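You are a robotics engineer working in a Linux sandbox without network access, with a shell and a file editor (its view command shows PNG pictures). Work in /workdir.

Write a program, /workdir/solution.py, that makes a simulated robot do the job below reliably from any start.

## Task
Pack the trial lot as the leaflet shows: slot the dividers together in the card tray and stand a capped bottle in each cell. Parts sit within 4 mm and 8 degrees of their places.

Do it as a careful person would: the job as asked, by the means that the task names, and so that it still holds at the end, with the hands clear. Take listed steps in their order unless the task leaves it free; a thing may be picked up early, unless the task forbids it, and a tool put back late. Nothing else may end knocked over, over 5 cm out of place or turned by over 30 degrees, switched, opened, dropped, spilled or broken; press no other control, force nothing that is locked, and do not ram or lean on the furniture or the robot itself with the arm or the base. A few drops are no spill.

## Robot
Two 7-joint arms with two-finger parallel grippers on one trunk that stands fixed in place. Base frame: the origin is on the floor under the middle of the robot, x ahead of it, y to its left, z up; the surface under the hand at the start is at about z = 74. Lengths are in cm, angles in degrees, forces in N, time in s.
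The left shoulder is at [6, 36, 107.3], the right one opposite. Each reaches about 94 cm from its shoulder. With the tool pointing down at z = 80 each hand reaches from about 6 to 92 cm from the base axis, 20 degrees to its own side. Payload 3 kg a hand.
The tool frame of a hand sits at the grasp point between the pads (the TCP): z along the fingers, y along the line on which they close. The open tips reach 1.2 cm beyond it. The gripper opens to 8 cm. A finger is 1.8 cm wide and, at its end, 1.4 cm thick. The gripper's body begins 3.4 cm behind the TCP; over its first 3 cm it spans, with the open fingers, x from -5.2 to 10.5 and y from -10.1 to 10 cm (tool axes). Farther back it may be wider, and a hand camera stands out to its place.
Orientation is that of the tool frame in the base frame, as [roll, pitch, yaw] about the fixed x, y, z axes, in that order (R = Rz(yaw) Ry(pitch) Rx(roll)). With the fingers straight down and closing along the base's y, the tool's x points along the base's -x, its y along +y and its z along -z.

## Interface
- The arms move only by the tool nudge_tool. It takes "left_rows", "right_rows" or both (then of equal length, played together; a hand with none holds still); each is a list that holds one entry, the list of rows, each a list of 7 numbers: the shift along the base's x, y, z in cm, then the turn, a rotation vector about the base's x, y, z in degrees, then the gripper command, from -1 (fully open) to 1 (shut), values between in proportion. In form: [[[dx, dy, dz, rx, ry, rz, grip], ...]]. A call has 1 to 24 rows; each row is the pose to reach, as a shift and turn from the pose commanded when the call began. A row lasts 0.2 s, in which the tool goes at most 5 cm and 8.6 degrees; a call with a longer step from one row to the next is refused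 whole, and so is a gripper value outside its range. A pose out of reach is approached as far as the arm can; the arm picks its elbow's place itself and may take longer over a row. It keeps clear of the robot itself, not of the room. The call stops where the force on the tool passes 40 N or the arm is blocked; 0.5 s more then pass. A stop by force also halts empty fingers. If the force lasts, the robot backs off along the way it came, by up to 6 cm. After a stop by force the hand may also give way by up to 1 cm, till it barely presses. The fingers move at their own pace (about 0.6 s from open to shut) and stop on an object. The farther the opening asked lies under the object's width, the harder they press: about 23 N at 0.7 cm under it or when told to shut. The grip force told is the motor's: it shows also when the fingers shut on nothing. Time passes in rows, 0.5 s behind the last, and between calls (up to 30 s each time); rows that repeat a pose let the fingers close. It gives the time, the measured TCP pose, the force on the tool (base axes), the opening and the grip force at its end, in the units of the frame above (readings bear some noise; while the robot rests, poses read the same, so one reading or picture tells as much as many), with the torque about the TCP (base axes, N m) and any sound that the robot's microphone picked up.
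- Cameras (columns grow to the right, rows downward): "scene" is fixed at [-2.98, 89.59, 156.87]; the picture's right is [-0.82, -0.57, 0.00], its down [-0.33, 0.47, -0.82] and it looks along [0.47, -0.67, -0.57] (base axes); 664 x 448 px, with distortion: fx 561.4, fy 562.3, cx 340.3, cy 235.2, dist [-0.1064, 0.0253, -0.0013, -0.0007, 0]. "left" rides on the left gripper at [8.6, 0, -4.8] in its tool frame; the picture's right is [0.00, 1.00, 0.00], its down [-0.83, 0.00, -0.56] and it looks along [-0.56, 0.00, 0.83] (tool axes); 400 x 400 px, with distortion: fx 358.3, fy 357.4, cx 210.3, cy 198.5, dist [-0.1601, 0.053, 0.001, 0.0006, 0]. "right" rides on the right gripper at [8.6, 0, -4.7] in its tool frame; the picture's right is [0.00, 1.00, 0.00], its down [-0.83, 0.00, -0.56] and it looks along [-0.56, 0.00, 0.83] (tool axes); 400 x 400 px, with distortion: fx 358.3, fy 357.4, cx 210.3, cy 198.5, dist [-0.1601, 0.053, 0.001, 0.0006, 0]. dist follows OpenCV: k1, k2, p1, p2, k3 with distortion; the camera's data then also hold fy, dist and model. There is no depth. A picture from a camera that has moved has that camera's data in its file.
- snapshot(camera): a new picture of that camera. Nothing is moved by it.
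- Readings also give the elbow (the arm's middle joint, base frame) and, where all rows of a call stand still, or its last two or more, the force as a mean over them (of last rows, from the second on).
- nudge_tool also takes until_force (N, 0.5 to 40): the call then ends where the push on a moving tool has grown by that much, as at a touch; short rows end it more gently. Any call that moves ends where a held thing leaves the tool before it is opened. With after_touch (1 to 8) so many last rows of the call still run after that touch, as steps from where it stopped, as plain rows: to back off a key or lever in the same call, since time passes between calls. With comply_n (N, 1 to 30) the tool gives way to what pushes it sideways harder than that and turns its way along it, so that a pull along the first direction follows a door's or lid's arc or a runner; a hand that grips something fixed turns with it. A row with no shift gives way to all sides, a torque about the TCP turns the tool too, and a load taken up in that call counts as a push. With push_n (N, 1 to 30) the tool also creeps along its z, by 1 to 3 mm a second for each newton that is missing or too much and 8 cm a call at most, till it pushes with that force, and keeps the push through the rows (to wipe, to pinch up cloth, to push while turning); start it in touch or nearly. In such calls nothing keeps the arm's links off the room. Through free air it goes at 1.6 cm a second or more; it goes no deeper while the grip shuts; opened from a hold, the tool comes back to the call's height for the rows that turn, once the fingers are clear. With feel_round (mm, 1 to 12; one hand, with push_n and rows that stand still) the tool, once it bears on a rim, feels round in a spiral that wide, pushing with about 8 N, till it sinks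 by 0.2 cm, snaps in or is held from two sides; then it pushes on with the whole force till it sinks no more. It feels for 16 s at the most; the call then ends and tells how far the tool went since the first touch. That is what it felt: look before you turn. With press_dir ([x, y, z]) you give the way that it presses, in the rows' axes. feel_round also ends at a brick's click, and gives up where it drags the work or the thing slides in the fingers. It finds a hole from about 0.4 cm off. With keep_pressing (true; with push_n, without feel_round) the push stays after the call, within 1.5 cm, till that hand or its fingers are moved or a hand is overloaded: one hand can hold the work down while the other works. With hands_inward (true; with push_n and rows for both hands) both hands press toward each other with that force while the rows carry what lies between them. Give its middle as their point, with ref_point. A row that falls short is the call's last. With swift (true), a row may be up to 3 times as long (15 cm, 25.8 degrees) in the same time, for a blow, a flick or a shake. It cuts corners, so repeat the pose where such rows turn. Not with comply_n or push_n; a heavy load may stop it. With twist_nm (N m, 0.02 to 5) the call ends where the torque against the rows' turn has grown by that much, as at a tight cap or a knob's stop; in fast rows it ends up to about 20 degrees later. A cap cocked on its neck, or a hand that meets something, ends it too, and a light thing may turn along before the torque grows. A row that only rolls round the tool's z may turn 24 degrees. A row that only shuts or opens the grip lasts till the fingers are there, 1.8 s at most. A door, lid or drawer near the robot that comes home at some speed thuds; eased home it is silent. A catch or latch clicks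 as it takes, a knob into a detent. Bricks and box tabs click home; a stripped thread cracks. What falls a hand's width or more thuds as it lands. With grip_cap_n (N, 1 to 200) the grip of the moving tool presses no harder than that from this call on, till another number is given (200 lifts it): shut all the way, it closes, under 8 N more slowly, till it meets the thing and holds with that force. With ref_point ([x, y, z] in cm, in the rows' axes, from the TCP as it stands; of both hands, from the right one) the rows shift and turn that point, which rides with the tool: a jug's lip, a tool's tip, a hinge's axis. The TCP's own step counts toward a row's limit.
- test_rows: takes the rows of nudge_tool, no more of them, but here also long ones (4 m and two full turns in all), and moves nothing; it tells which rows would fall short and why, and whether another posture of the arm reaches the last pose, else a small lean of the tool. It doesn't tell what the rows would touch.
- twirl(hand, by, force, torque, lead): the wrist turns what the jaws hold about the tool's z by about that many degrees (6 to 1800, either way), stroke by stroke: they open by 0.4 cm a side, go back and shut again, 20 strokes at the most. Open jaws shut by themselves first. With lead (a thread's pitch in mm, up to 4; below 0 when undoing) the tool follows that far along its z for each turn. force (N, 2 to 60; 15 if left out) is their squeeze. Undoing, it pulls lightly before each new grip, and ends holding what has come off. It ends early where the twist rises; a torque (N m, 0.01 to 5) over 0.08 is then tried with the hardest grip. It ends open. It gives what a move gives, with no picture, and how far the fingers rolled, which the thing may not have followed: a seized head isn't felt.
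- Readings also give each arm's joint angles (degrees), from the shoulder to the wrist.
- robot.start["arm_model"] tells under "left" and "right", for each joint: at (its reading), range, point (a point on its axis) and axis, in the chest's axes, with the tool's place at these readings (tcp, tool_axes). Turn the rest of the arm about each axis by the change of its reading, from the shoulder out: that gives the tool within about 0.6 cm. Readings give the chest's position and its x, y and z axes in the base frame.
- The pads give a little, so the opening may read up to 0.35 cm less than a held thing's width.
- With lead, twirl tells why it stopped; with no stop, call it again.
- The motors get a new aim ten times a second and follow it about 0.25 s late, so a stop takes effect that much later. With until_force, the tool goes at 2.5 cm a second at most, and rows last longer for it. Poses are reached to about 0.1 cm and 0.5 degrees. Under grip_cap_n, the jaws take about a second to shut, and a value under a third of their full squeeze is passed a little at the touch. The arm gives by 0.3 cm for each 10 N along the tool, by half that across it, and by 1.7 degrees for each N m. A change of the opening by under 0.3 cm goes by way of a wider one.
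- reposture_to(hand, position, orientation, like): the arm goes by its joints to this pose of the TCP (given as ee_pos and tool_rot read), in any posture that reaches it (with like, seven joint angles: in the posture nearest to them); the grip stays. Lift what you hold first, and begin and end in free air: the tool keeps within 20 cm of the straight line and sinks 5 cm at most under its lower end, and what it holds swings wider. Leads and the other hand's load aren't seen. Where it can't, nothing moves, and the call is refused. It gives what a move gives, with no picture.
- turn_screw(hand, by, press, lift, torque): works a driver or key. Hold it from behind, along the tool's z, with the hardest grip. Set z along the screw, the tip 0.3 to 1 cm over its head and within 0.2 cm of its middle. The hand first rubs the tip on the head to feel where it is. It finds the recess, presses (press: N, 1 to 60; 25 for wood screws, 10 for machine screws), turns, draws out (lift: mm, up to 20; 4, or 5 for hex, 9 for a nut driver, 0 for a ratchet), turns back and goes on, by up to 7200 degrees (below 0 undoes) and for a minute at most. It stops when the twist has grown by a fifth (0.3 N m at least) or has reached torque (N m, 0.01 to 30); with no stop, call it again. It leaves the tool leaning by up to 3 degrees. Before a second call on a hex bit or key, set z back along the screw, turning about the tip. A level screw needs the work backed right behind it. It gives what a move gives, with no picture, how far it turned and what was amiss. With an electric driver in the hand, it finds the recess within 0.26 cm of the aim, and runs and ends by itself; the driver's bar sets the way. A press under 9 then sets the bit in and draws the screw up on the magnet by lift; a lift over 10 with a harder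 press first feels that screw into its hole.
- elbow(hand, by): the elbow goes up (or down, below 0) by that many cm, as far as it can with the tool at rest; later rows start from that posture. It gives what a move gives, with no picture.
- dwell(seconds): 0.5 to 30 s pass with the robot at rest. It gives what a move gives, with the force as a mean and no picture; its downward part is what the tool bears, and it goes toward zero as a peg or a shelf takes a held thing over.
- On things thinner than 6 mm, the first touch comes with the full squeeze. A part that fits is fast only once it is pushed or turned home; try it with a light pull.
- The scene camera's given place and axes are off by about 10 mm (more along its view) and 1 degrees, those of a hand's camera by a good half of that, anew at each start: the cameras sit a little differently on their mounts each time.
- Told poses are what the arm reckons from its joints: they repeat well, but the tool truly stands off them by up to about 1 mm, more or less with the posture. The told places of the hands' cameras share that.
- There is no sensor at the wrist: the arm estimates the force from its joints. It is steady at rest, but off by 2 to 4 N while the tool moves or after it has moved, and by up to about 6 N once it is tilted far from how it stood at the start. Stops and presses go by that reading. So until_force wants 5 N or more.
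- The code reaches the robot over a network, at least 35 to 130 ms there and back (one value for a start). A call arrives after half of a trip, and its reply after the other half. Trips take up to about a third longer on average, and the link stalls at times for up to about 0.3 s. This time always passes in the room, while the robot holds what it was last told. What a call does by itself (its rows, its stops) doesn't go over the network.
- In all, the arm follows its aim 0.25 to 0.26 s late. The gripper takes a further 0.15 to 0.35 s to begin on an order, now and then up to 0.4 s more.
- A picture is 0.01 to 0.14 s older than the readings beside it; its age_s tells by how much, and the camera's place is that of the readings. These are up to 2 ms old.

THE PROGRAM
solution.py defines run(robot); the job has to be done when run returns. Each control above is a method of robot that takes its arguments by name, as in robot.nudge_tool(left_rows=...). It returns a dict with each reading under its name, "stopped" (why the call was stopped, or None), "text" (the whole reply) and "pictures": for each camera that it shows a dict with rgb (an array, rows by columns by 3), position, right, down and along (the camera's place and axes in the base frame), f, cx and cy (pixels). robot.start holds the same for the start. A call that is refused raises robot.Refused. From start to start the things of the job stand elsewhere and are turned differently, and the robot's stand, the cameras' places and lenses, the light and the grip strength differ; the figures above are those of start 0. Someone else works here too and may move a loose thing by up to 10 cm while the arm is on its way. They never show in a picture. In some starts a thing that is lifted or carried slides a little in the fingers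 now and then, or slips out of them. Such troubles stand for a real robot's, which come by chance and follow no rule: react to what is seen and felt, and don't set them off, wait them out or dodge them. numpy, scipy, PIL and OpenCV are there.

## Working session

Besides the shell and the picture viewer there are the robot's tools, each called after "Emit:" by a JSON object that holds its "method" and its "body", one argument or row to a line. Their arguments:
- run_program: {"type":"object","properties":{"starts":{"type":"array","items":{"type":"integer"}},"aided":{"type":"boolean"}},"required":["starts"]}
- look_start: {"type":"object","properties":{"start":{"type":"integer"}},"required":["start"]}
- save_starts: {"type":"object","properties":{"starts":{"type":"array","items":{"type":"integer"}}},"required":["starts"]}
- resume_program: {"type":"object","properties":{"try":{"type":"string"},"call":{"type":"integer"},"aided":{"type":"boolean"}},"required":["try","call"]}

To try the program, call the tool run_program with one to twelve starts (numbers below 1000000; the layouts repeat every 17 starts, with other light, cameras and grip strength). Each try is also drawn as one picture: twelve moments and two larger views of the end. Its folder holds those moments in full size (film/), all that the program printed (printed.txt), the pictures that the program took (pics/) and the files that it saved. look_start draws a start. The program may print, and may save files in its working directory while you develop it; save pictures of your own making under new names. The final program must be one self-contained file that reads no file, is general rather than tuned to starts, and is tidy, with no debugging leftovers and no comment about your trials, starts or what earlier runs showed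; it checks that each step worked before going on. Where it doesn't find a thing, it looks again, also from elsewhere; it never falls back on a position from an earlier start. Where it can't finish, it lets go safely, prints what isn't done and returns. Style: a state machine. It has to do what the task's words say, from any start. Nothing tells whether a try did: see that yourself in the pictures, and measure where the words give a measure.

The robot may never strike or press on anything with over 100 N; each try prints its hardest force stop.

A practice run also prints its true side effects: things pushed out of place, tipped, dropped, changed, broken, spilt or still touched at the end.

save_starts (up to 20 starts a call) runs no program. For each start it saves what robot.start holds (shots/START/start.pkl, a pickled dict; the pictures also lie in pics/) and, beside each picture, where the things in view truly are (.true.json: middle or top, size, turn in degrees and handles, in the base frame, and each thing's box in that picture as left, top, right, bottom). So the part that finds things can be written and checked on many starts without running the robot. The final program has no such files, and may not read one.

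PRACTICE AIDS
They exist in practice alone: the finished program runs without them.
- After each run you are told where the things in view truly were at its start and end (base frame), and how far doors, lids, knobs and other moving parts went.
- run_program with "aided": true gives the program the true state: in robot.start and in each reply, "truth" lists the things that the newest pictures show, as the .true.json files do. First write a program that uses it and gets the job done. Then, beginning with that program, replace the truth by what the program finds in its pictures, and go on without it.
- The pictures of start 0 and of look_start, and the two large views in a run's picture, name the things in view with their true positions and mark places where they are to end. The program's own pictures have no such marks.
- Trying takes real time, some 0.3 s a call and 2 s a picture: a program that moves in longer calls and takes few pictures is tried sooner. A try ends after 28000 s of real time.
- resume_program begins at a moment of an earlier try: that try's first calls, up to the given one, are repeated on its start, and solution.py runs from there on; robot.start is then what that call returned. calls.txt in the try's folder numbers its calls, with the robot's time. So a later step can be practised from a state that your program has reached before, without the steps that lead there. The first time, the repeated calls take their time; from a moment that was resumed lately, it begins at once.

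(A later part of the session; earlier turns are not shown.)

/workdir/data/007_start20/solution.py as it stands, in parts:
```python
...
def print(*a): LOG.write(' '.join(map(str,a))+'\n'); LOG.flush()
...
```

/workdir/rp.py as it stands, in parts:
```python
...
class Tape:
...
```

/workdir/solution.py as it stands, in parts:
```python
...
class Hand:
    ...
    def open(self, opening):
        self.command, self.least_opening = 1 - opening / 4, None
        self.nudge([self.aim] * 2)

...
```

```bash
cd /workdir && sed -n 400,740p job.py
```

```text
                self.footholds.append(self.stand.place)
                return True
        return False

    def covers(self, but=None):
        """Solids that enclose the tray, the stand and the known bottles."""
        solids = [self.tray(TRAY_SOLID * 1.03)] + ([self.stand(STAND_SOLID)] if self.stand else [])
        bottles = [part for part in self.parts + self.packed() if part.kind is BOTTLE and part is not but]
        return solids + [part.pose(solid * 1.15) for part in bottles for solid in (BODY, CAP)]

    def watch_standing(self, views, but=None):
        """Brings the standing bottles up to date with the views, and forgets any bottle that is plainly gone."""
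        taken = [part.pose for part in self.packed() + [but] if part and part.kind is BOTTLE]
        fresh = [Part(BOTTLE, pose) for pose in standing_bottles(views, taken) if not self.over_tray(pose.place)]
        for part in self.loose(BOTTLE):
            replaced = any(apart(part.pose.place, other.pose.place) < 4 for other in fresh)
            if part is not but and (replaced or bottle_colours(views, part.pose, self.covers(but=part))[1] < 0.3):
                self.parts.remove(part)
        self.parts += fresh
        self.footholds += [part.pose.place for part in fresh]

    def watch_bottles(self, views):
        """Brings all the bottles on the table up to date with the views."""
        self.watch_standing(views)
        poses = lying_bottles(views, self.covers())
        self.parts += [Part(BOTTLE, pose) for pose in poses if not self.over_tray(pose.place, 1.5)]
        note('  watch', [(p.pose.place.round(1).tolist(), round(p.pose.lean), round(bearing(p.pose.axes[:, 2])), true_error('bottle', p.pose)) for p in self.loose(BOTTLE) if not p.upright], 'loose', len(self.loose(BOTTLE)), 'packed', sum(p.kind is BOTTLE for p in self.packed()))  #DEV

    def sitting(self, seat, views):
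        """The pose of the part that the views show in or just above a seat, or None."""
        if seat.kind is BOTTLE:
            outline, sigma = bottle_outline(with_body=False), (0.2, 0.2, 0.4, 0, 0, 0)
        else:
            outline, sigma = card_outline(DIVIDER_EDGES[seat.kind.name]), (0.1, 0.2, 0.4, 0, 1, 1)
        fits = [fit(views, outline, self.tray * seat.pose * Pose(rise * UP), sigma) for rise in (0, 0.8, 1.6)]
        best = max(fits, key=lambda result: result.share)
        d = (self.tray * seat.pose).inverse() * best.pose; note('  sitting', [round(float(f.share), 2) for f in fits], round(best.count), d.place.round(2), round(d.lean, 1), round(d.yaw, 1), true_seat(seat))  #DEV
        right_colour = seat.kind is not BOTTLE or bottle_colours(views, best.pose)[0] > 0.7
        return best.pose if best.good(0.5, 20) and right_colour else None

    def well_seated(self, seat, pose):
        if pose is None:
            return False
        error = (self.tray * seat.pose).inverse() * pose
        if seat.kind is BOTTLE:
            return np.hypot(*error.place[:2]) < 0.6 and error.place[2] < 0.8
        return np.hypot(*error.place[:2]) < 0.4 and error.place[2] < 0.3 and error.lean < 2


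# ---------------------------------------------------------------- planning

class Planner:
    def __init__(self, bench):
        self.bench = bench
        self.failed = []        # aims at which a grip came to nothing

    def holds(self, hand, frames, grips, obstacles, spread=None):
        """For each grip that can be taken on a part in one of these frames, a list of (cost, frame, aim)."""
        found = {}
        obstacles = obstacles[np.linalg.norm(obstacles - frames[0].place, axis=1) < 30]
        for frame, grip in itertools.product(frames, grips):
            aim = hand.aim_for(frame * grip.tool)
            spare = hand.spare_reach(aim)
            if spare > 0 and hand.spare_reach(raised(aim, CARRY)) > 0:
                gap = clearance(aim, grip.width + spread if spread else grip.opening, obstacles)
                if gap > 0.15:
                    cost = abs(aim[3] - hand.facing(aim) + 20 * hand.side) / 8 + max(0.0, abs(aim[4]) - 45) + abs(aim[5])
                    cost += 8 * max(0.0, 2 - spare) + 40 * max(0.0, 1 - gap)
                    cost += sum(200 for bad in self.failed if apart(aim, bad) < 2 and np.abs(aim - bad).max() < 12)
                    found.setdefault(grip, []).append((cost, frame, aim))
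        return found

    def pick_holds(self, hand, part, grips):
        return self.holds(hand, part.frames(self.bench.tray.yaw), grips, self.bench.obstacles(but=part))

    def seat_holds(self, hand, seat, tray, others=()):
        """The holds at a seat with the tray at that pose, once all the seats before it are filled."""
        seats = self.bench.seats
        filled = [other for other in seats if other.filled or seats.index(other) < seats.index(seat)]
        skins = [(tray * other.pose)(other.kind.skin) for other in filled] + [part.skin for part in others]
        obstacles = np.vstack([self.bench.leaflet, tray(TRAY_SKIN), *skins])
        return self.holds(hand, [tray * seat.pose * posed(yaw=spin) for spin in seat.spins], seat.kind.grips, obstacles, 1.2)

    @staticmethod
    def pairings(hand, part, picks, places, seat=None):
        """(cost, transfer) for each way of joining a hold on the part to a hold with the same grip at a goal."""
        return [(grip.cost + a + b + apart(hand.shoulder, pick) / 2 + apart(pick, place) / 4 + abs(pick[3] - place[3]) / 12,
                 Transfer(hand, part, grip, origin, goal, seat))
                for grip in places for (a, origin, pick), (b, goal, place) in itertools.product(picks.get(grip, []), places[grip])]

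    def ways_to_seat(self, seat):
        """Ways to fill a seat. Cheapest are those that leave a part in reach of each later seat."""
        bench = self.bench
        parts = [part for part in bench.loose(seat.kind) if part.upright]
        seats = [other for other in bench.seats if other.kind is seat.kind and not other.filled]
        costs, ways = np.full((len(seats), len(parts)), 1000.0), []
        for hand in bench.hands:
            picks = [self.pick_holds(hand, part, seat.kind.grips) for part in parts]
            for i, other in enumerate(seats):
                standing_by = [part for part in bench.loose(BOTTLE) if other is seat and not bench.over_tray(part.pose.place)]
                places = self.seat_holds(hand, other, bench.tray, standing_by)
                for j, part in enumerate(parts):
                    pairs = self.pairings(hand, part, picks[j], places, other)
                    costs[i, j] = min([costs[i, j]] + [cost for cost, _ in pairs])
                    ways += [(j, *pair) for pair in pairs if other is seat]
        later = [np.delete(np.delete(costs, seats.index(seat), 0), j, 1) for j in range(len(parts))]
        later = [rest[linear_sum_assignment(rest)].sum() for rest in later]
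        return [(cost + later[j], transfer) for j, cost, transfer in ways]

    def free_spots(self, part):
        """Places on the table with room round them, the roomiest near the middle of the robot's reach first."""
        bench = self.bench
        spots = level_grid(bench.tray.place, 60, 5.0, TABLE).reshape(-1, 3)
        spots = spots[bench.off_table(spots) < 0]
        room = KDTree(bench.obstacles(but=part)[:, :2]).query(spots[:, :2])[0]
        merit = np.minimum(room, 14) - np.hypot(spots[:, 0] - 56, spots[:, 1]) / 6 - np.maximum(bench.off_table(spots) + 6, 0)
        return [spots[k] for k in np.argsort(-merit) if room[k] > 5.5 and not bench.over_tray(spots[k])]

    def ways_to_stand(self, part, seat):
        """Ways to stand a bottle on a free spot from which it can be brought to the seat."""
        bench, ways = self.bench, []
        grips = BOTTLE.grips * (part.pose.lean < 60) + RIGHTING_GRIPS * (not part.upright)
        picks = {hand: self.pick_holds(hand, part, grips) for hand in bench.hands}
        served = {hand: list(self.seat_holds(hand, seat, bench.tray)) for hand in bench.hands}
        obstacles = bench.obstacles(but=part)
        for rank, spot in enumerate(self.free_spots(part)[:20] if any(picks.values()) else []):
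            frames = Part(BOTTLE, Pose(spot + 4.4 * UP)).frames()
            if seat.kind is not BOTTLE or any(self.holds(hand, frames, served[hand], obstacles) for hand in bench.hands):
                for hand in bench.hands:
                    pairs = self.pairings(hand, part, picks[hand], self.holds(hand, frames, picks[hand], obstacles))
                    ways += [(cost + 3 * rank, transfer) for cost, transfer in pairs]
        return ways

    def ways_to_lay(self, part):
        """Ways to lay a fallen bottle down where, and pointing so that, it can be stood up."""
        bench, ways = self.bench, []
        picks = {hand: self.pick_holds(hand, part, LIFTING_GRIPS) for hand in bench.hands}
        obstacles = bench.obstacles(but=part)
        for rank, spot in enumerate(self.free_spots(part)[:6] if any(picks.values()) else []):
            for yaw in range(0, 360, 45):
                frames = Part(BOTTLE, posed(spot + 2.35 * UP, yaw, 90)).frames()[::15]
                onward = [hold[0] for hand in bench.hands
                          for holds in self.holds(hand, frames, RIGHTING_GRIPS[:1], obstacles).values() for hold in holds]
                for hand in bench.hands if onward else []:
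                    pairs = self.pairings(hand, part, picks[hand], self.holds(hand, frames, picks[hand], obstacles))
                    ways += [(cost + min(onward) + 3 * rank, transfer) for cost, transfer in pairs]
        return ways

    def first_workable(self, ways):
        """The cheapest of the transfers whose whole path is clear and that the arm can follow."""
        bench, refused = self.bench, []
        for _, transfer in sorted(ways, key=lambda way: way[0]):
            hand, pick, place = transfer.hand, transfer.pick, transfer.place
            mark = np.r_[pick, place, 100 * hand.side]
            if any(np.abs(mark - other).max() < 8 for other in refused):
                continue
            there = bench.route(hand, hand.aim, backed(pick, 10), transfer.grip.opening)
            onward = there and bench.route(hand, pick, raised(place, CARRY), transfer.grip.width, transfer.load)
            if onward:
                bench.make_room_for(hand)
                if hand.can_follow([*there, pick, *onward, place]):
                    return transfer
            note('  refused', hand.name, pick.round(0), place.round(0), bool(there), bool(onward))  #DEV
            refused.append(mark)
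            if len(refused) > 60:
                break
        return None

    def shove_lengths(self, part, way):
        """How far a lying bottle may be slid that way along its axis, as (cost, length); cheap if it can then be gripped."""
        bench, lengths = self.bench, []
        obstacles = bench.obstacles(but=part)
        ahead = (obstacles - part.pose.place) @ posed(yaw=bearing(way)).axes
        in_line = ahead[(ahead[:, 0] > 0) & (np.hypot(ahead[:, 1], ahead[:, 2]) < 1.8), 0]
        for length in (4, 7, 10, 14, 18, 23):
            goal = Part(BOTTLE, Pose(part.pose.place + length * way, part.pose.axes))
            if length + 5.5 > in_line.min(initial=99) or bench.off_table(goal.pose.place) > max(2, bench.off_table(part.pose.place)):
                break
            ways_on = sum(len(self.holds(hand, goal.frames(), LIFTING_GRIPS, obstacles)) for hand in bench.hands)
            lengths.append((length + 100 / (0.25 + ways_on), length))
        return lengths

    def shove(self, part):
        """A stroke of the shut fingers along a lying bottle's axis that frees it, as (hand, first aim, last aim)."""
        bench, strokes = self.bench, []
        obstacles, everything = bench.obstacles(but=part), bench.obstacles()
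        for way in (heading(bearing(part.pose.axes[:, 2]) + turn) for turn in (0, 180)):
            lengths = self.shove_lengths(part, way)
            for hand, yaw, tilt in itertools.product(bench.hands, range(0, 360, 30), (0, 20, -20, 32, -32, 45, 60)):
                tool = posed(part.pose.place + 0.3 * UP, bearing(way) + yaw, tilt + 180)
                starts = (hand.aim_for(Pose(tool.place - gap * way, tool.axes)) for gap in (6.5, 7.5, 8.5))
                start = next((aim for aim in starts if clearance(aim, 0.0, everything) > 0.4), None)
                for cost, length in lengths if start is not None else []:
                    aims = between(start, shifted(start, (length + 0.7) * way), 2.5, 90) + [raised(start, CARRY), start]
                    gap = min(min(hand.spare_reach(aim), clearance(aim, 0.0, obstacles)) for aim in aims)
                    if gap < 0.2:
                        break
                    strokes.append((cost + abs(tilt) / 6 + (yaw % 90) / 6 + 10 * max(0.0, 1.5 - gap), hand, start, aims[-3]))
        for _, hand, start, end in sorted(strokes, key=lambda stroke: stroke[0])[:30]:
            there = bench.route(hand, hand.aim, shifted(start, 6 * UP), 0.0)
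            bench.make_room_for(hand)
            if there and hand.can_follow([*there, start, end, raised(end, CARRY)]):
                return hand, start, end
        return None

    def tray_shift(self):
        """The least shift of the tray towards the robot with which every seat is in reach; None if none is needed."""
        bench = self.bench

        def in_reach(shift):
            tray = Pose(bench.tray.place + shift, bench.tray.axes)
            return all(any(self.seat_holds(hand, seat, tray) for hand in bench.hands) for seat in bench.seats)

        if in_reach(np.zeros(3)):
            return None
        others = KDTree(np.vstack([part.skin for part in bench.parts])[:, :2])
        for distance, turn in itertools.product((2.0, 3.0, 3.8, 4.5, 5.5, 7.0), (0, 20, -20, 40, -40)):
            way = -heading(turn)
            room = others.query((bench.tray(TRAY_SKIN) + distance * way)[:, :2])[0].min()
            if room > 0.8 and in_reach((distance - 0.4) * way):
                return distance * way
        return None

    def wall_pinch(self, hand, shift):
        """The aim at which to pinch a wall of the empty tray so as to drag it by that shift, or None."""
        bench = self.bench
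        walls = [bench.tray * posed((x, y, 0), yaw) for x, y, yaw in ((10.7, 0, 90), (-10.7, 0, 90), (0, 7.9, 0), (0, -7.9, 0))]
        wall = Part(DIVIDERS["short"], min(walls, key=lambda pose: -pose.place @ shift))
        obstacles = np.vstack([bench.leaflet] + [part.skin for part in bench.parts])
        obstacles = np.vstack([obstacles - share * shift for share in (0, 0.5, 1)])
        holds = self.holds(hand, wall.frames(), wall.kind.grips, obstacles, 2.7)
        ranked = [(grip.cost + cost, aim) for grip in holds for cost, _, aim in holds[grip]]
        return min(ranked, key=lambda hold: hold[0], default=(0, None))[1]


# ---------------------------------------------------------------- the state machine

class Job:
    """Each state is a method that does one step, checks it, and returns the next state."""

    def __init__(self, robot):
        self.robot, self.bench = robot, Bench(robot)
        self.planner = Planner(self.bench)
        self.views, self.heaps = [], []
        self.transfer = self.stroke = None
        self.surveys = self.searches = self.setbacks = self.moves = 0
        self.trouble = None

    def run(self):
        state = self.survey
        while state:
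            note_state(self, state)  #DEV
            try:
                state = state()
            except Lost:
                state = self.setback(self.find_lost, "parts keep slipping from the fingers")
            except (Blocked, self.robot.Refused):
                note_exception()  #DEV
                state = self.setback(self.back_off, "the arm keeps being blocked")

    def setback(self, state, trouble):
        self.setbacks += 1
        note('SETBACK', state.__name__, trouble)  #DEV
        return state if self.setbacks <= 30 else self.give_up(trouble)

    def give_up(self, trouble):
        self.trouble = self.trouble or trouble
        return self.finish

    def overview(self):
        """Views of the whole table from high above; each call takes them from somewhat different places."""
        views, shift = [], (0, 5, -4)[self.surveys % 3]
        self.surveys += 1
        stations = [(45, 48, 20), (45, 27, 20), (45, 7, 20), (66, 7, -4), (66, 27, -4), (66, 48, -4)]
        for hand in self.bench.hands:
            aims = [np.array([x + shift, hand.side * (y + shift), 111, 0, tilt, 0], float) for x, y, tilt in stations]
            views += self.bench.look_from(hand, aims)
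        return views

    # ---- getting to know the table

    def survey(self):
        bench = self.bench
        for hand in bench.hands:
            hand.move(raised(hand.aim, ALOFT), hand.rest)
        self.views += self.overview()
        for hand in bench.hands:
            hand.camera.balance([view for view in self.views if view.camera is hand.camera])
        bench.leaflet = find_leaflet(self.views, margin=3.0)
        self.heaps = card_heaps(self.views, 3)
        note('leaflet', len(bench.leaflet), bench.leaflet[[0, -1]].round(1).tolist() if len(bench.leaflet) else None, 'heaps', [h[:2].tolist() for h in self.heaps])  #DEV
        return self.survey if not len(bench.leaflet) and self.surveys < 2 else self.calibrate

    def calibrate(self):
        """Finds the tray with each hand's camera, and from several views of it the error of that camera's mount."""
        bench = self.bench
        for hand in bench.hands[::-1]:
            places = sorted(self.heaps[:2], key=lambda heap: abs(heap[1])) + self.heaps[2:]
            if not any(self.calibrate_on(hand, place) for place in ([bench.tray.place] if bench.tray else places)):
                return self.survey if self.surveys < 3 else self.give_up("the tray was not found")
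        bench.seats = leaflet_seats(bench.tray)
        bench.footholds += list(bench.tray(TRAY_SOLID))
        return self.find_parts

    def calibrate_on(self, hand, place):
        bench, camera, outline, sigma = self.bench, hand.camera, card_outline(TRAY_EDGES), (1, 1, 0, 0, 0, 2)
        camera.mount = np.zeros(6)
        views = bench.look_at(np.r_[place[:2], RIM], 33, 1, hand)
        guesses = [search(view, TRAY_EDGES[::2], CARD, place, 8, RIM + rise, np.arange(0, 180, 2))[0]
                   for view in views for rise in np.arange(-3.6, 3.7, 1.2)]
        score, pose = max(guesses, key=lambda guess: guess[0], default=(0, None))
        note('tray guess', hand.name, round(float(score), 2), pose and pose.place.round(1))  #DEV
        if score < 0.55:
            return False
        tray = posed(views[0].at_height(views[0].project([pose.place]), RIM)[0], pose.yaw)
        camera.mount[:3] = (tray.place - pose.place) @ views[0].eye.axes
        tray = fit(views, outline, tray, sigma, (8, 6, 4, 3), camera).pose
        facing = hand.facing(tray.place)
        aims = [bench.viewpoint(hand, tray.place + side * heading(facing + 90), 28, facing) for side in (-9, 9)]
        around = [bench.viewpoint(hand, tray.place, 26, facing + turn * hand.side) for turn in range(100, -181, -10)]
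        around = [aim for aim in around if aim is not None]
        aims += [around[k] for k in np.unique(np.linspace(0, len(around) - 1, 4).round().astype(int)) if around]
        for view in bench.look_from(hand, aims):
            views.append(view)
            tray = fit(views, outline, tray, sigma, (14, 10, 7, 5, 3), camera).pose
        earlier = [view for view in self.views if view.camera is camera]
        result = fit(views + earlier, outline, tray, sigma, (4, 3, 2, 2), camera)
        note('calibrated', hand.name, len(views), round(float(result.share), 2), camera.mount[:3].round(2), np.degrees(camera.mount[3:]).round(2), true_error('tray', result.pose))  #DEV
        if len(views) < 4 or not result.good(0.6, 500):
            return False
        bench.tray = result.pose
        self.views += views
        return True

    def find_parts(self):
        bench = self.bench
        leaflet = find_leaflet(self.views, margin=1.0)
        bench.leaflet = leaflet if len(leaflet) else bench.leaflet
        places = [heap for heap in card_heaps(self.views, 4) if not bench.over_tray(heap)]
        if not bench.stand and not any(bench.find_dividers(place) for place in places[:2]):
            if self.surveys >= 3:
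```

```bash
cd /workdir && sed -n 740,1060p job.py; cat devhead.py build.py rp.py dv.py summ.py
```

```text
            if self.surveys >= 3:
                return self.give_up("the dividers were not found")
            self.views = self.overview()
            return self.find_parts
        bench.watch_bottles(self.views)
        note('leaflet', len(bench.leaflet), bench.leaflet[[0, -1]].round(1).tolist() if len(bench.leaflet) else None, 'bottles', len(bench.loose(BOTTLE)))  #DEV
        if len(bench.loose(BOTTLE)) < 12 and self.surveys < 2:
            self.views += self.overview()
            return self.find_parts
        bench.footholds += list(bench.leaflet[bench.leaflet[:, 2] < TABLE + 1])
        self.views = []
        return self.draw_tray_near

    def draw_tray_near(self):
        """Where some seat is out of both hands' reach, pinches a wall and slides the tray the least way that helps."""
        bench, shift = self.bench, self.planner.tray_shift()
        hand = bench.nearest_hand(bench.tray.place)
        aim = None if shift is None else self.planner.wall_pinch(hand, shift)
        if aim is None:
            return self.choose
        note('shift', shift.round(1), aim.round(1))  #DEV
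        bench.make_room_for(hand)
        hand.open(3.0)
        bench.travel(hand, backed(aim, 10))
        if bench.fit_tray([hand.look()]) and hand.feel_to(aim, step=0.8) < 0.5:
            hand.open(0.0)
            hand.feel_to(shifted(aim, shift), force=20)
            hand.open(3.0)
        hand.move(raised(hand.aim, CARRY))
        if not bench.find_tray():
            return self.give_up("the tray was lost from sight")
        return self.choose

    # ---- moving one part

    def choose(self):
        """Plans the next move: into the first empty seat if that can be done, else one that helps towards it."""
        bench, planner = self.bench, self.planner
        seat = next((seat for seat in bench.seats if not seat.filled), None)
        on_tray = [part for part in bench.loose(BOTTLE) if bench.over_tray(part.pose.place)]
        if seat is None:
            return self.inspect
        self.moves += 1
        if self.moves > 70:
            return self.give_up("too many tries were needed")
        self.transfer = None if on_tray else planner.first_workable(planner.ways_to_seat(seat))
        bottles = on_tray or bench.loose(BOTTLE) * bool(bench.loose(seat.kind))
        bottles.sort(key=lambda part: (not part.upright, apart(part.pose.place, bench.tray(seat.pose.place))))
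        for part in bottles:
            self.transfer = self.transfer or planner.first_workable(planner.ways_to_stand(part, seat))
        fallen = [part for part in bottles if not part.upright]
        for part in fallen:
            self.transfer = self.transfer or planner.first_workable(planner.ways_to_lay(part))
        if self.transfer:
            t = self.transfer; note('PLAN', bench.seats.index(seat), t.hand.name, t.part.kind.name, 'seat' if t.seat else 'aside-stand' if t.goal.lean < 9 else 'aside-lay', t.grip.tool.place.round(1), t.pick.round(1).tolist(), t.place.round(1).tolist())  #DEV
            return self.approach
        for part in fallen:
            self.stroke = planner.shove(part)
            if self.stroke:
                note('PLAN shove', self.stroke[0].name, self.stroke[1].round(1).tolist(), self.stroke[2].round(1).tolist())  #DEV
                bench.parts.remove(part)
                return self.shove
        return self.search_again

    def approach(self):
        """Looks at the part from above and again from close by, so that it is known to be still."""
        bench, transfer = self.bench, self.transfer
        hand, part = transfer.hand, transfer.part
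        hand.open(transfer.grip.opening)
        bench.travel(hand, backed(transfer.pick, 10))
        if not self.sight(hand.look(), share=0.45, tolerance=1.5):
            return self.setback(self.find_moved, "a part is not where it was seen")
        hand.move(backed(transfer.pick, 4), step=2.0)
        if not self.sight(hand.look(), share=0.25, tolerance=0.35):
            return self.setback(self.find_moved, "a part is not where it was seen")
        if clearance(transfer.pick, transfer.grip.opening, bench.obstacles(but=part)) < 0.02:
            hand.move(backed(transfer.pick, 10))
            return self.setback(self.choose, "there is no room for the fingers")
        return self.grasp

    def sight(self, view, share, tolerance):
        """Whether the view shows the part within that tolerance of where it was. A good view also refines its pose."""
        transfer, part = self.transfer, self.transfer.part
        if part.kind is BOTTLE:
            self.bench.watch_standing([view], but=part)
            outline = bottle_outline(with_body=not self.bench.over_tray(part.pose.place))
            sigma = (0.5, 0.5, 0.08, 1.5, 1.5, 0) if part.upright else (0.1, 0.5, 0.5, 4, 1.5, 0)
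        else:
            outline, sigma = card_outline(DIVIDER_EDGES[part.kind.name]), (0.04, 0.2, 0, 0, 0, 0.5)
        fits = [fit([view], outline, part.pose, sigma, reaches) for reaches in ((8, 5, 3, 2, 2), (18, 12, 8, 5, 3, 2, 2))]
        best = max(fits, key=lambda result: result.share)
        origin = best.pose * part.pose.inverse() * transfer.origin
        wrong_colour = part.kind is BOTTLE and bottle_colours([view], best.pose)[1] < 0.5
        note('  sight', [round(float(f.share), 2) for f in fits], wrong_colour, (best.pose.place - part.pose.place).round(2), round(best.pose.lean, 1), true_error(part.kind.name, best.pose))  #DEV
        if not best.good(share, 12) or wrong_colour or apart(origin(transfer.grip.tool.place), transfer.pick) > tolerance:
            return False
        if tolerance > 1:
            part.pose, transfer.origin = best.pose, origin
        return True

    def grasp(self):
        bench, transfer = self.bench, self.transfer
        hand, part, grip = transfer.hand, transfer.part, transfer.grip
        if hand.feel_to(transfer.pick, force=8.0, step=0.5) > 0.45 or not hand.shut(grip.width):
            note('  no grip', hand.opening, (hand.aim - transfer.pick).round(2))  #DEV
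            hand.open(grip.opening)
            return self.setback(self.find_moved, "a part cannot be gripped")
        note('  gripped', hand.opening, (hand.aim - transfer.pick).round(2))  #DEV
        transfer.held = Pose(hand.pose.inverse()(part.pose.place) * (1, 0, 1), transfer.held.axes)
        bench.parts.remove(part)
        return self.lift

    def lift(self):
        transfer, hand = self.transfer, self.transfer.hand
        if self.bench.over_tray(transfer.origin.place) and transfer.part.kind is BOTTLE and transfer.origin.lean < 70:
            hand.feel_to(shifted(hand.aim, 3 * transfer.origin.axes[:, 2]))
        hand.move(raised(hand.aim, CARRY), step=1.5)
        if transfer.part.kind is BOTTLE:
            self.check_hold(hand.look(), (0.2, 0.08, 0.5, 0, 1.5, 0))
        return self.carry

    def check_hold(self, view, sigma):
        """Measures how the bottle sits in the fingers: it may lean, or have slid."""
        transfer, tool = self.transfer, self.transfer.hand.pose
        held = tool * transfer.held
        fits = [fit([view], bottle_outline(), Pose(held.place - slide * UP, held.axes), sigma, (12, 8, 5, 3, 2, 2))
                for slide in (0, 0.7)]
        best = max(fits, key=lambda result: result.share)
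        d = held.inverse() * best.pose; note('  hold', [round(float(f.share), 2) for f in fits], d.place.round(2), round(d.lean, 1), true_error('bottle', best.pose))  #DEV
        if best.good(0.6, 30):
            transfer.held = tool.inverse() * best.pose

    def carry(self):
        """Brings the part over its goal, and there measures the tray again."""
        bench, transfer = self.bench, self.transfer
        hand, kind = transfer.hand, transfer.part.kind
        bench.travel(hand, raised(transfer.place, CARRY), transfer.load, step=3.0)
        if transfer.seat:
            view, in_tray = hand.look(), bench.tray.inverse() * transfer.goal
            if kind is BOTTLE:
                self.check_hold(view, (0.02, 0, 0.5, 0, 0.2, 0))
            if not bench.fit_tray([view], Part(kind, hand.pose * transfer.held)):
                return self.setback(self.put_back, "the tray is not where it was seen")
            transfer.goal = bench.tray * in_tray
        return self.lower

    def lower(self):
        """Lowers the part by touch. Where it stands on an edge, it is lifted and tried again a little aside."""
        transfer, hand = self.transfer, self.transfer.hand
        place = shifted(transfer.place, self.bench.tray.axes[:, :2] @ ENTRY_SHIFTS[transfer.tries])
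        hand.move(shifted(place, 8.0 * UP), step=2.0)
        note('  entry', (hand.aim - place).round(2), true_error(transfer.part.kind.name, hand.pose * transfer.held))  #DEV
        short = hand.feel_to(shifted(place, -0.15 * UP))
        if transfer.seat and 0.5 < short < 5:
            short = hand.feel_to(shifted(place, -0.15 * UP), force=14.0, step=0.3)
        note('  lowered', round(short, 2), (hand.aim - place).round(2))  #DEV
        if short < 2.0:
            return self.release
        hand.move(raised(hand.aim, CARRY), step=1.5)
        transfer.tries += 1
        if transfer.tries < len(ENTRY_SHIFTS):
            return self.carry
        return self.setback(self.put_back, "a part does not go into its place")

    def release(self):
        bench, transfer = self.bench, self.transfer
        hand, part, grip = transfer.hand, transfer.part, transfer.grip
        part.pose = Pose(np.r_[(hand.pose * transfer.held).place[:2], transfer.goal.place[2]], transfer.goal.axes)
        bench.parts.append(part)
        hand.open(grip.width + 1.2 if transfer.seat else grip.opening)
        hand.move(backed(hand.aim, 3), raised(backed(hand.aim, 10), CARRY), step=2.5)
        if transfer.seat:
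            return self.check_seat
        return self.check_tray if transfer.goal is transfer.origin else self.choose

    def check_seat(self):
        """Sees that the part sits in its seat. One that doesn't counts as loose, and is picked up again."""
        bench, transfer = self.bench, self.transfer
        hand, part, seat = transfer.hand, transfer.part, transfer.seat
        views = [hand.look()]
        if part.kind is not BOTTLE:
            sides = [shifted(hand.aim, side * heading(hand.aim[3] + 90)) for side in (-7, 7)]
            views += itertools.islice(bench.look_from(hand, sorted(sides, key=lambda aim: apart(aim, hand.shoulder))), 1)
        if not bench.fit_tray(views):
            bench.find_tray()
        pose = bench.sitting(seat, views)
        if not bench.well_seated(seat, pose):
            pose = bench.sitting(seat, bench.look_at(bench.tray(seat.pose.place), 24, 2, hand))
        if bench.well_seated(seat, pose):
            seat.filled, self.searches = True, 0
            bench.parts.remove(part)
            return self.choose
        if pose:
            part.pose = pose
            return self.setback(self.choose, "a part does not sit right")
        bench.parts.remove(part)
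        return self.setback(self.find_lost, "a part is not in its seat")

    # ---- setbacks

    def shove(self):
        """Slides a lying bottle out of a tight place with the shut fingers, and looks where it has got to."""
        bench, (hand, start, end) = self.bench, self.stroke
        hand.open(0.0)
        bench.travel(hand, shifted(start, 6 * UP))
        if hand.feel_to(start, step=0.5) < 0.6:
            hand.feel_to(end, force=8.0, step=0.5)
            hand.move(shifted(hand.aim, 0.5 * heading(bearing(start - end))))
        self.look_round(hand, hand.aim[:3] + 6 * heading(bearing(end - start)))
        return self.choose

    def put_back(self):
        """Sets the held part down where it was picked up."""
        transfer = self.transfer
        if transfer.goal is transfer.origin:
            return self.give_up("a part could be neither seated nor put back")
        self.planner.failed.append(transfer.place)
        transfer.seat, transfer.tries, transfer.goal = None, 0, transfer.origin
        return self.carry

    def back_off(self):
        """After a blocked move: goes up, and takes up the work again from what is known."""
        for hand in self.bench.hands:
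            if hand.aim[2] < CARRY - 1:
                hand.move(raised(hand.aim, CARRY), step=1.5)
        if any(hand.holding for hand in self.bench.hands):
            return self.put_back
        if self.transfer:
            self.planner.failed.append(self.transfer.pick)
        if not self.bench.seats:
            return self.survey
        return self.find_parts if self.views else self.check_tray

    def look_round(self, hand, place):
        """Lets the bottles round a place come to rest, and looks where they are."""
        bench = self.bench
        hand.move(raised(hand.aim, CARRY), step=2.5)
        hand.open(8.0)
        self.robot.dwell(seconds=2.0)
        bench.watch_bottles(bench.look_at(np.r_[place[:2], TABLE + 4], 38, 3, hand))

    def find_moved(self):
        """Looks from higher up for a part that was not where it had been seen."""
        bench, hand, part = self.bench, self.transfer.hand, self.transfer.part
        self.planner.failed.append(self.transfer.pick)
        hand.move(backed(self.transfer.pick, 10), step=2.0)
        if part.kind is BOTTLE:
            bench.parts.remove(part)
            self.look_round(hand, part.pose.place)
        elif not bench.over_tray(part.pose.place):
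            bench.find_dividers(bench.stand.place)
        return self.check_tray if bench.over_tray(part.pose.place) else self.choose

    def find_lost(self):
        """Looks for a dropped part round the place where it fell."""
        place = self.transfer.hand.aim[:3]
        self.look_round(self.transfer.hand, place)
        return self.check_tray if self.bench.over_tray(place, 14) else self.choose

    def check_tray(self):
        """Looks at the whole tray: where it stands, which seats hold a bottle, and whether one lies on it."""
        bench = self.bench
        views = bench.find_tray()
        if not views:
            return self.give_up("the tray was lost from sight")
        for seat in bench.seats:
            if seat.kind is BOTTLE and not seat.filled:
                seat.filled = bench.well_seated(seat, bench.sitting(seat, views))
        bench.parts = [part for part in bench.parts if part.kind is not BOTTLE or not bench.over_tray(part.pose.place)]
        bench.watch_bottles(views)
        return self.choose

    def search_again(self):
        """No part can be brought to the next seat: looks over the whole table once more."""
        self.searches += 1
        if self.searches > 3:
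            return self.give_up("no part for the next seat was found within reach")
        self.bench.parts = [part for part in self.bench.parts if part.upright]
        self.bench.watch_bottles(self.overview())
        return self.check_tray

    # ---- the end

    def inspect(self):
        """Sees that every cell still holds its bottle, looking closer where the view of the whole leaves a doubt."""
        bench = self.bench
        views = bench.find_tray()
        for seat in bench.seats:
            if seat.kind is BOTTLE and not bench.well_seated(seat, bench.sitting(seat, views)):
                seat.filled = bench.well_seated(seat, bench.sitting(seat, bench.look_at(bench.tray(seat.pose.place), 24, 2)))
        if all(seat.filled for seat in bench.seats):
            return self.finish
        return self.setback(self.check_tray, "a bottle does not sit right")

    def finish(self):
        """Sets down whatever is still held, clears the hands away, and tells what is not done."""
        for hand in self.bench.hands:
            for step in (self.let_go, self.bench.park):
                with contextlib.suppress(Lost, Blocked, self.robot.Refused):
                    step(hand)
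        missing = [seat.kind.name for seat in self.bench.seats if not seat.filled]
        if self.trouble:
            print(f"Not done, as {self.trouble}. Still to be packed: {', '.join(missing) or 'everything'}.")
        else:
            print("The five dividers and twelve bottles are in the tray.")

    def let_go(self, hand):
        if hand.holding:
            hand.feel_to(shifted(hand.aim, (TABLE + 2 - hand.aim[2]) * UP))
            hand.open(self.transfer.grip.opening)


def run(robot):
    Job(robot).run()
import pickle, time, traceback, os
import io
np.set_printoptions(suppress=True)
_LOG = open('log.txt', 'w'); _S = dict(truth=None, clock=0, n=0, calls=0, t0=time.time(), state='')
def note(*a):
    if a[0] == 'STATE': _S['state'] = a[1]
    _LOG.write(f"{_S['clock']:6.1f} " + ' '.join(map(str, a)) + '\n'); _LOG.flush()
class _P(pickle.Pickler):
    def persistent_id(s, o):
        if isinstance(o, Recorder): return 'robot'
        if isinstance(o, View): return 'view'
        if isinstance(o, Kind): return 'kind ' + o.name
        if isinstance(o, np.ndarray) and o.nbytes > 200000: return 'view'
_ST = open('states.pkl', 'wb')
def note_state(job, state):
    note('STATE', state.__name__)
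    b = io.BytesIO(); _P(b).dump(job); pickle.dump((_S['calls'], _S['clock'], state.__name__, b.getvalue()), _ST); _ST.flush()
def note_exception(): note(traceback.format_exc()[-700:])
def note_reading(hand):
    r = hand.reading
    extra = [l[:140] for l in r['text'].split('\n') if l and not l.startswith(('left_', 'right_', 'chest', 'clock', 'left joints', 'right joints', 'truth'))]
    if extra: note('    TEXT', hand.name, hand.aim.round(1), r[hand.name + '_wrist_force'], hand.opening, extra)
def note_view(): note('    pic', _S['n'])
def _near(name, place):
    c = [t for t in _S['truth'] or [] if name in t['name']]
    return min(c, key=lambda t: np.linalg.norm(np.array(t['centre']) - place)) if c else None
def true_error(name, pose):
    place = pose(np.array([0, 0, {'tray': -3.15, 'bottle': 0}.get(name, -2.9)]))
    t = _near(name, place)
    if t is None: return ''
    return f"<err {(place - t['centre']).round(2)} " + (f"tilt {t['tilt']}>" if name == 'bottle' else f"{(pose.yaw - t['yaw'] + 90) % 180 - 90:.1f}>")
def true_seat(seat):
    t = _near('tray', np.zeros(3))
    if t is None: return ''
    out = []
    for yaw in (t['yaw'], t['yaw'] + 180):
        g = posed(np.array(t['centre']) + [0, 0, 3.15], yaw) * seat.pose
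        c = g([0, 0, 0 if seat.kind.name == 'bottle' else -2.9]); b = _near(seat.kind.name, c)
        if b: out.append((abs(wrapped(yaw - _S['job'].bench.tray.yaw)), f"<true {(b['centre'] - c).round(2)} tilt {b['tilt']}>"))
    return min(out)[1] if out else ''
class Recorder:
    def __init__(s, robot):
        s.r = robot; s.Refused = robot.Refused; s.start = robot.start; s.last = robot.start; s.tape = open('tape.pkl', 'wb')
        _S['truth'] = robot.start.get('truth'); pickle.dump(dict(robot.start), s.tape)
    def __getattr__(s, name):
        def call(**kw):
            try: r = getattr(s.r, name)(**kw)
            except s.Refused as e:
                pickle.dump((name, kw, 'Refused: ' + str(e)), s.tape); _S['calls'] += 1; note('    REFUSED', name, str(e)[:200]); raise
            pickle.dump((name, kw, dict(r)), s.tape); s.tape.flush(); _S['calls'] += 1
            if r.get('truth'): _S['truth'] = r['truth']
            if 'clock' in r: _S['clock'] = r['clock']
            if name == 'snapshot': _S['n'] += 1
            if name == 'test_rows' and 'every row' not in r['text']: note('    test_rows', r['text'][:260].replace('\n', ' '))
            return r
        return call
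import sys,re
mode=sys.argv[1]; v=open('vis.py').read(); j=open('job.py').read().split('\n',1)[1]
if mode=='final':
    s='\n'.join(l for l in (v+j).split('\n') if not l.rstrip().endswith('#DEV'))
else:
    head=open('devhead.py').read()
    s=v+'\n'+head+j.replace("    Job(robot).run()","    job = _S['job'] = Job(Recorder(robot))\n    try: job.run()\n    except Exception: note_exception(); raise\n    finally: note('END real', round(time.time()-_S['t0']), 'cpu', round(time.process_time()), 'setbacks', job.setbacks, 'trouble', job.trouble)")
    for extra in sys.argv[2:]: s+='\n'+(open(extra).read() if extra.endswith('.py') else extra)+'\n'
open('solution.py','w').write(s); compile(s,'solution.py','exec'); print(len(s.split('\n')),'lines')
"""offline replay of a tape"""
import pickle, os, sys, types, importlib.util, tempfile, numpy as np
class Stop(BaseException): pass
class Refused(Exception): pass
def load_tape(run):
    f = open(f'/workdir/runs/{run}/tape.pkl', 'rb'); start = pickle.load(f); calls = []
    while True:
        try: calls.append(pickle.load(f))
        except Exception: break
    return start, calls
def module(path):
    cwd = os.getcwd(); os.makedirs('/workdir/tmp/rp', exist_ok=True); os.chdir('/workdir/tmp/rp')
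    spec = importlib.util.spec_from_file_location('sol', path); m = importlib.util.module_from_spec(spec); sys.modules['sol'] = m; spec.loader.exec_module(m)
    os.chdir(cwd); return m
class Tape:
    Refused = Refused
    def __init__(s, run, until=10**9, skip_tests=False):
        s.start, s.calls = load_tape(run); s.k = 0; s.until = until; s.skip_tests = skip_tests
    def __getattr__(s, name):
        def call(**kw):
            if s.skip_tests:
                if name == 'test_rows': return dict(text='every row is in reach')
                while s.k < len(s.calls) and s.calls[s.k][0] == 'test_rows': s.k += 1
            if s.k >= min(s.until, len(s.calls)): raise Stop('end')
            n, k, r = s.calls[s.k]
            if n != name: raise Stop(f'diverged at {s.k}: {name} vs {n}')
            s.k += 1
            if isinstance(r, str): raise Refused(r)
            return r
        return call
def replay(run, until=10**9, path=None, clock=None):
    m = module(path or f'/workdir/runs/{run}/solution.py'); t = Tape(run, until)
    if clock is not None: t.until = next(i for i, c in enumerate(t.calls) if isinstance(c[2], dict) and c[2].get('clock', 0) > clock + 0.05)
    cwd = os.getcwd(); os.chdir('/workdir/tmp/rp')
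    m.pickle = types.SimpleNamespace(dump=lambda *a: None, dumps=pickle.dumps, loads=pickle.loads)
    try: m.run(t)
    except Stop as e: print('stop:', e, 'call', t.k)
    os.chdir(cwd)
    return m, m._S['job'], t

import io
def states(run):
    f = open(f'/workdir/runs/{run}/states.pkl', 'rb'); out = []
    while True:
        try: out.append(pickle.load(f))
        except Exception: return out
class Yes:
    Refused = Refused
    def test_rows(s, **k): return dict(text='every row is in reach')
def thaw(m, blob, robot=None):
    robot = robot or Yes()
    class U(pickle.Unpickler):
        def persistent_load(s, p): return robot if p == 'robot' else None if p == 'view' else dict(m.DIVIDERS, bottle=m.BOTTLE)[p.split()[1]]
        def find_class(s, mod, name): return getattr(m, name) if hasattr(m, name) and not mod.startswith(('numpy', 'scipy', 'builtins', 'copyreg')) else super().find_class(mod, name)
    job = U(io.BytesIO(blob)).load(); m._S['job'] = job; return job
def state_at(m, run, clock, name=None, robot=None):
    s = [s for s in states(run) if s[1] <= clock + 0.05 and (name is None or s[2] == name)][-1]
    return thaw(m, s[3], robot), s
import cv2, numpy as np
def draw(m, view, outline=None, pose=None, scale=2, reach=2, extra=()):
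    im = cv2.resize(view.rgb[..., ::-1], None, fx=scale, fy=scale, interpolation=cv2.INTER_CUBIC)
    for o, p in ([(outline, pose)] if outline else []) + list(extra):
        pts, nor, ch = o(view, p)
        if not len(pts): continue
        sh, w, _ = m.match_edges(view, pts, nor, ch, reach)
        for q, s, ww in zip(view.project(pts), sh, w):
            c = (0, 255, 0) if ww > 0.5 and abs(s) < 1.4 else (0, 255, 255) if ww > 0.1 and abs(s) < 1.4 else (0, 0, 255)
            cv2.circle(im, tuple(int(round((v + 0.5) * scale - 0.5)) for v in q), 1, c, -1)
    return im
def view_at(m, job, t, k=None):
    """the last snapshot at or before call k"""
    k = t.k if k is None else k
    i = max(i for i in range(k) if t.calls[i][0] == 'snapshot'); name = t.calls[i][1]['camera']
    r = [c[2] for c in t.calls[:i] if isinstance(c[2], dict) and name + '_ee_pos' in c[2]][-1]
    hand = [h for h in job.bench.hands if h.name == name][0]
    tool = m.Pose(r[name + '_ee_pos'], m.Rotation.from_euler('xyz', r[name + '_tool_rot'], degrees=True).as_matrix())
    v = m.View(t.calls[i][2]['pictures'][name], hand.camera, tool, r[name + '_opening']); v.tool = tool
    return v
import sys,glob,re
for d in sorted(glob.glob(f'runs/{sys.argv[1]}_start*'), key=lambda d:int(d.split('start')[1])):
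    L=open(d+'/log.txt').read().split('\n'); print('==',d, [l for l in L if 'END' in l][-1:] , 'first plan', [l[:6] for l in L if 'PLAN' in l][:1])
    for l in L:
        if re.search(r'SETBACK|Trace|Error|REFUSED|aside|shift|no grip|left the tool|out of reach|heard|search_again|watch \[\(', l) or re.search(r'lowered [1-9]',l) or ('TEXT' in l and 'as much as' not in l): print('  ',l[:200])
    n=sum('test_rows' in l for l in L); r=sum('  refused' in l for l in L)
    if n or r: print('   test_rows fails',n,'refused',r)
```

```bash
cd /workdir && python3 build.py dev
```

```text
1582 lines
```

Emit:
{"method": "run_program", "body": {
  "starts": [2,9],
  "aided": true
}}

```text
start 2: the program crashed; ended at 0 s after 0 calls; force stops 0; side effects: none; picture: runs/010_start2/film.png
truly, at the start (base frame, cm): card tray middle [80.8, 5.2, 77.4], turned -89.0 degrees; short divider middle [63.8, 30.9, 77.7], turned -82.0 degrees; short divider middle [67.3, 31.4, 77.7], turned -82.0 degrees; short divider middle [70.9, 31.9, 77.7], turned -82.0 degrees; long divider middle [74.5, 32.4, 77.7], turned -82.0 degrees; long divider middle [78.0, 32.9, 77.7], turned -82.0 degrees; capped bottle middle [86.4, -15.4, 78.4], turned 55.0 degrees; capped bottle middle [54.1, -39.1, 78.4], turned 151.0 degrees; capped bottle middle [74.7, -30.5, 78.4], turned -26.0 degrees; capped bottle middle [52.4, -11.1, 78.4], turned 164.0 degrees; capped bottle middle [83.4, -38.4, 78.4], turned 142.0 degrees; capped bottle middle [65.0, -48.4, 78.4], turned -88.0 degrees; capped bottle middle [63.9, -7.1, 78.6], turned -103.0 degrees; capped bottle middle [73.3, -22.8, 78.4], turned 75.0 degrees; capped bottle middle [67.4, -39.8, 78.4], turned 146.0 degrees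; capped bottle middle [64.2, 5.3, 78.6], turned -20.0 degrees
truly, at the end (base frame, cm): card tray middle [80.8, 5.2, 77.4], turned -89.0 degrees; short divider middle [63.8, 30.9, 77.7], turned -82.0 degrees; short divider middle [67.3, 31.4, 77.7], turned -82.0 degrees; short divider middle [70.9, 31.9, 77.7], turned -82.0 degrees; long divider middle [74.5, 32.4, 77.7], turned -82.0 degrees; long divider middle [78.0, 32.9, 77.7], turned -82.0 degrees; capped bottle middle [86.4, -15.4, 78.4], turned 55.0 degrees; capped bottle middle [54.1, -39.1, 78.4], turned 151.0 degrees; capped bottle middle [74.7, -30.5, 78.4], turned -26.0 degrees; capped bottle middle [52.4, -11.1, 78.4], turned 164.0 degrees; capped bottle middle [83.4, -38.4, 78.4], turned 142.0 degrees; capped bottle middle [65.0, -48.4, 78.4], turned -88.0 degrees; capped bottle middle [63.9, -7.1, 78.6], turned -103.0 degrees; capped bottle middle [73.3, -22.8, 78.4], turned 75.0 degrees; capped bottle middle [67.4, -39.8, 78.4], turned 146.0 degrees; capped bottle middle [64.2, 5.3, 78.6], turned -20.0 degrees
Traceback (most recent call last):
  File "solution.py", line 1579, in run
    try: job.run()
         ~~~~~~~^^
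  File "solution.py", line 1176, in run
    note_state(self, state)  #DEV
    ~~~~~~~~~~^^^^^^^^^^^^^
  File "solution.py", line 487, in note_state
    b = io.BytesIO(); _P(b).dump(job); pickle.dump((_S['calls'], _S['clock'], state.__name__, b.getvalue()), _ST); _ST.flush()
                      ~~~~~~~~~~^^^^^
_pickle.PicklingError: Can't pickle <class '<run_path>.Job'>: import of module '<run_path>' failed

start 9: the program crashed; ended at 0 s after 0 calls; force stops 0; side effects: none; picture: runs/010_start9/film.png
truly, at the start (base frame, cm): card tray middle [57.1, 11.6, 77.4], turned 89.0 degrees; short divider middle [58.4, 43.9, 77.7], turned -94.0 degrees; short divider middle [62.0, 43.6, 77.7], turned -94.0 degrees; short divider middle [65.6, 43.4, 77.7], turned -94.0 degrees; long divider middle [69.2, 43.2, 77.7], turned -94.0 degrees; long divider middle [72.8, 42.9, 77.7], turned -94.0 degrees; capped bottle middle [42.1, -9.1, 78.4], turned 128.0 degrees; capped bottle middle [43.4, 10.2, 78.5], turned 12.0 degrees; capped bottle middle [50.8, -34.8, 78.4], turned -1.0 degrees; capped bottle middle [81.1, -26.6, 78.4], turned 155.0 degrees; capped bottle middle [71.5, -21.1, 78.4], turned 26.0 degrees; capped bottle middle [42.3, -17.2, 78.4], turned -165.0 degrees; capped bottle middle [75.6, 19.0, 78.4], turned -162.0 degrees; capped bottle middle [51.0, -16.8, 78.4], turned 35.0 degrees; capped bottle middle [67.3, -33.7, 78.4], turned 85.0 degrees; capped bottle middle [78.6, -7.9, 78.4], turned -46.0 degrees
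truly, at the end (base frame, cm): card tray middle [57.1, 11.6, 77.4], turned 89.0 degrees; short divider middle [58.4, 43.9, 77.7], turned -94.0 degrees; short divider middle [62.0, 43.6, 77.7], turned -94.0 degrees; short divider middle [65.6, 43.4, 77.7], turned -94.0 degrees; long divider middle [69.2, 43.2, 77.7], turned -94.0 degrees; long divider middle [72.8, 42.9, 77.7], turned -94.0 degrees; capped bottle middle [42.1, -9.1, 78.4], turned 128.0 degrees; capped bottle middle [43.4, 10.2, 78.5], turned 12.0 degrees; capped bottle middle [50.8, -34.8, 78.4], turned -1.0 degrees; capped bottle middle [81.1, -26.6, 78.4], turned 155.0 degrees; capped bottle middle [71.5, -21.1, 78.4], turned 26.0 degrees; capped bottle middle [42.3, -17.2, 78.4], turned -165.0 degrees; capped bottle middle [75.6, 19.0, 78.4], turned -162.0 degrees; capped bottle middle [51.0, -16.8, 78.4], turned 35.0 degrees; capped bottle middle [67.3, -33.7, 78.4], turned 85.0 degrees; capped bottle middle [78.6, -7.9, 78.4], turned -46.0 degrees
Traceback (most recent call last):
  File "solution.py", line 1579, in run
    try: job.run()
         ~~~~~~~^^
  File "solution.py", line 1176, in run
    note_state(self, state)  #DEV
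    ~~~~~~~~~~^^^^^^^^^^^^^
  File "solution.py", line 487, in note_state
    b = io.BytesIO(); _P(b).dump(job); pickle.dump((_S['calls'], _S['clock'], state.__name__, b.getvalue()), _ST); _ST.flush()
                      ~~~~~~~~~~^^^^^
_pickle.PicklingError: Can't pickle <class '<run_path>.Job'>: import of module '<run_path>' failed
```

```bash
cd /workdir && python3 - <<'E'
s=open('devhead.py').read()
s=s.replace("        if isinstance(o, Recorder): return 'robot'\n","        if isinstance(o, type) and o.__module__ == __name__: return 'class ' + o.__name__\n        if isinstance(o, Recorder): return 'robot'\n")
open('devhead.py','w').write(s)
s=open('rp.py').read()
s=s.replace("None if p == 'view' else dict(","None if p == 'view' else getattr(m, p[6:]) if p.startswith('class ') else dict(")
open('rp.py','w').write(s)
E
python3 build.py dev && cat > tmp/smoke.py <<'E'
import runpy, os, sys
sys.path.insert(0,'/workdir')
import rp
os.chdir('/workdir/tmp/rp')
t=rp.Tape('009_start9', skip_tests=True)
try: runpy.run_path('/workdir/solution.py')['run'](t)
except rp.Stop as e: print(e)
E
timeout 500 python3 tmp/smoke.py; grep -v "pic " tmp/rp/log.txt | cut -c1-220 | tail -30
```

```text
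1583 lines
diverged at 102: snapshot vs nudge_tool
   0.0 STATE survey
  39.6 leaflet 570 [[83.9, -16.9, 74.0], [92.9, 26.7, 101.0]] heaps [[57.0, 12.0], [66.0, 44.0], [119.0, 17.0]]
  39.6 STATE calibrate
  44.8 tray guess right 0.88 [57.  11.2 79.4]
  68.7 calibrated right 7 0.96 [ 0.17  0.06 -1.42] [-0.6   0.34 -0.24] <err [-0.05  0.05 -0.  ] 0.2>
  81.4 tray guess left 0.94 [57.1 12.1 81.8]
 104.6 calibrated left 7 0.96 [-0.29 -0.25  1.33] [-0.11 -0.16  0.06] <err [ 0.08 -0.   -0.  ] 0.3>
 104.6 STATE find_parts
 120.5 stand 0.97 0.98 [65.62 43.46 80.62] -93.6
 120.5   watch [] loose 12 packed 0
 120.5 leaflet 570 [[85.4, -17.2, 74.0], [95.2, 26.3, 101.0]] bottles 12
 120.5 STATE draw_tray_near
 120.5 STATE choose
 120.5 PLAN 0 left long seat [ 0.   0.  -0.9] [72.8, 43.0, 79.7, -93.6, -0.0, 0.0] [59.8, 11.6, 79.4, -90.7, -0.0, 0.0]
 120.5 STATE approach
 132.6   sight [0.99, 0.99] False [0.03 0.   0.  ] 0.0 <err [0.03 0.11 0.02] 0.4>
 134.2   sight [0.46, 0.46] False [ 0.   -0.02  0.  ] 0.0 <err [0.03 0.1  0.02] 0.4>
 134.2 STATE grasp
 137.1   no grip 2.2 [-3.62  0.22 -0.01 -0.17  0.1   0.1 ]
 138.2 SETBACK find_moved a part cannot be gripped
 138.2 STATE find_moved
 146.8 END real 10 cpu 11 setbacks 1 trouble None
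```

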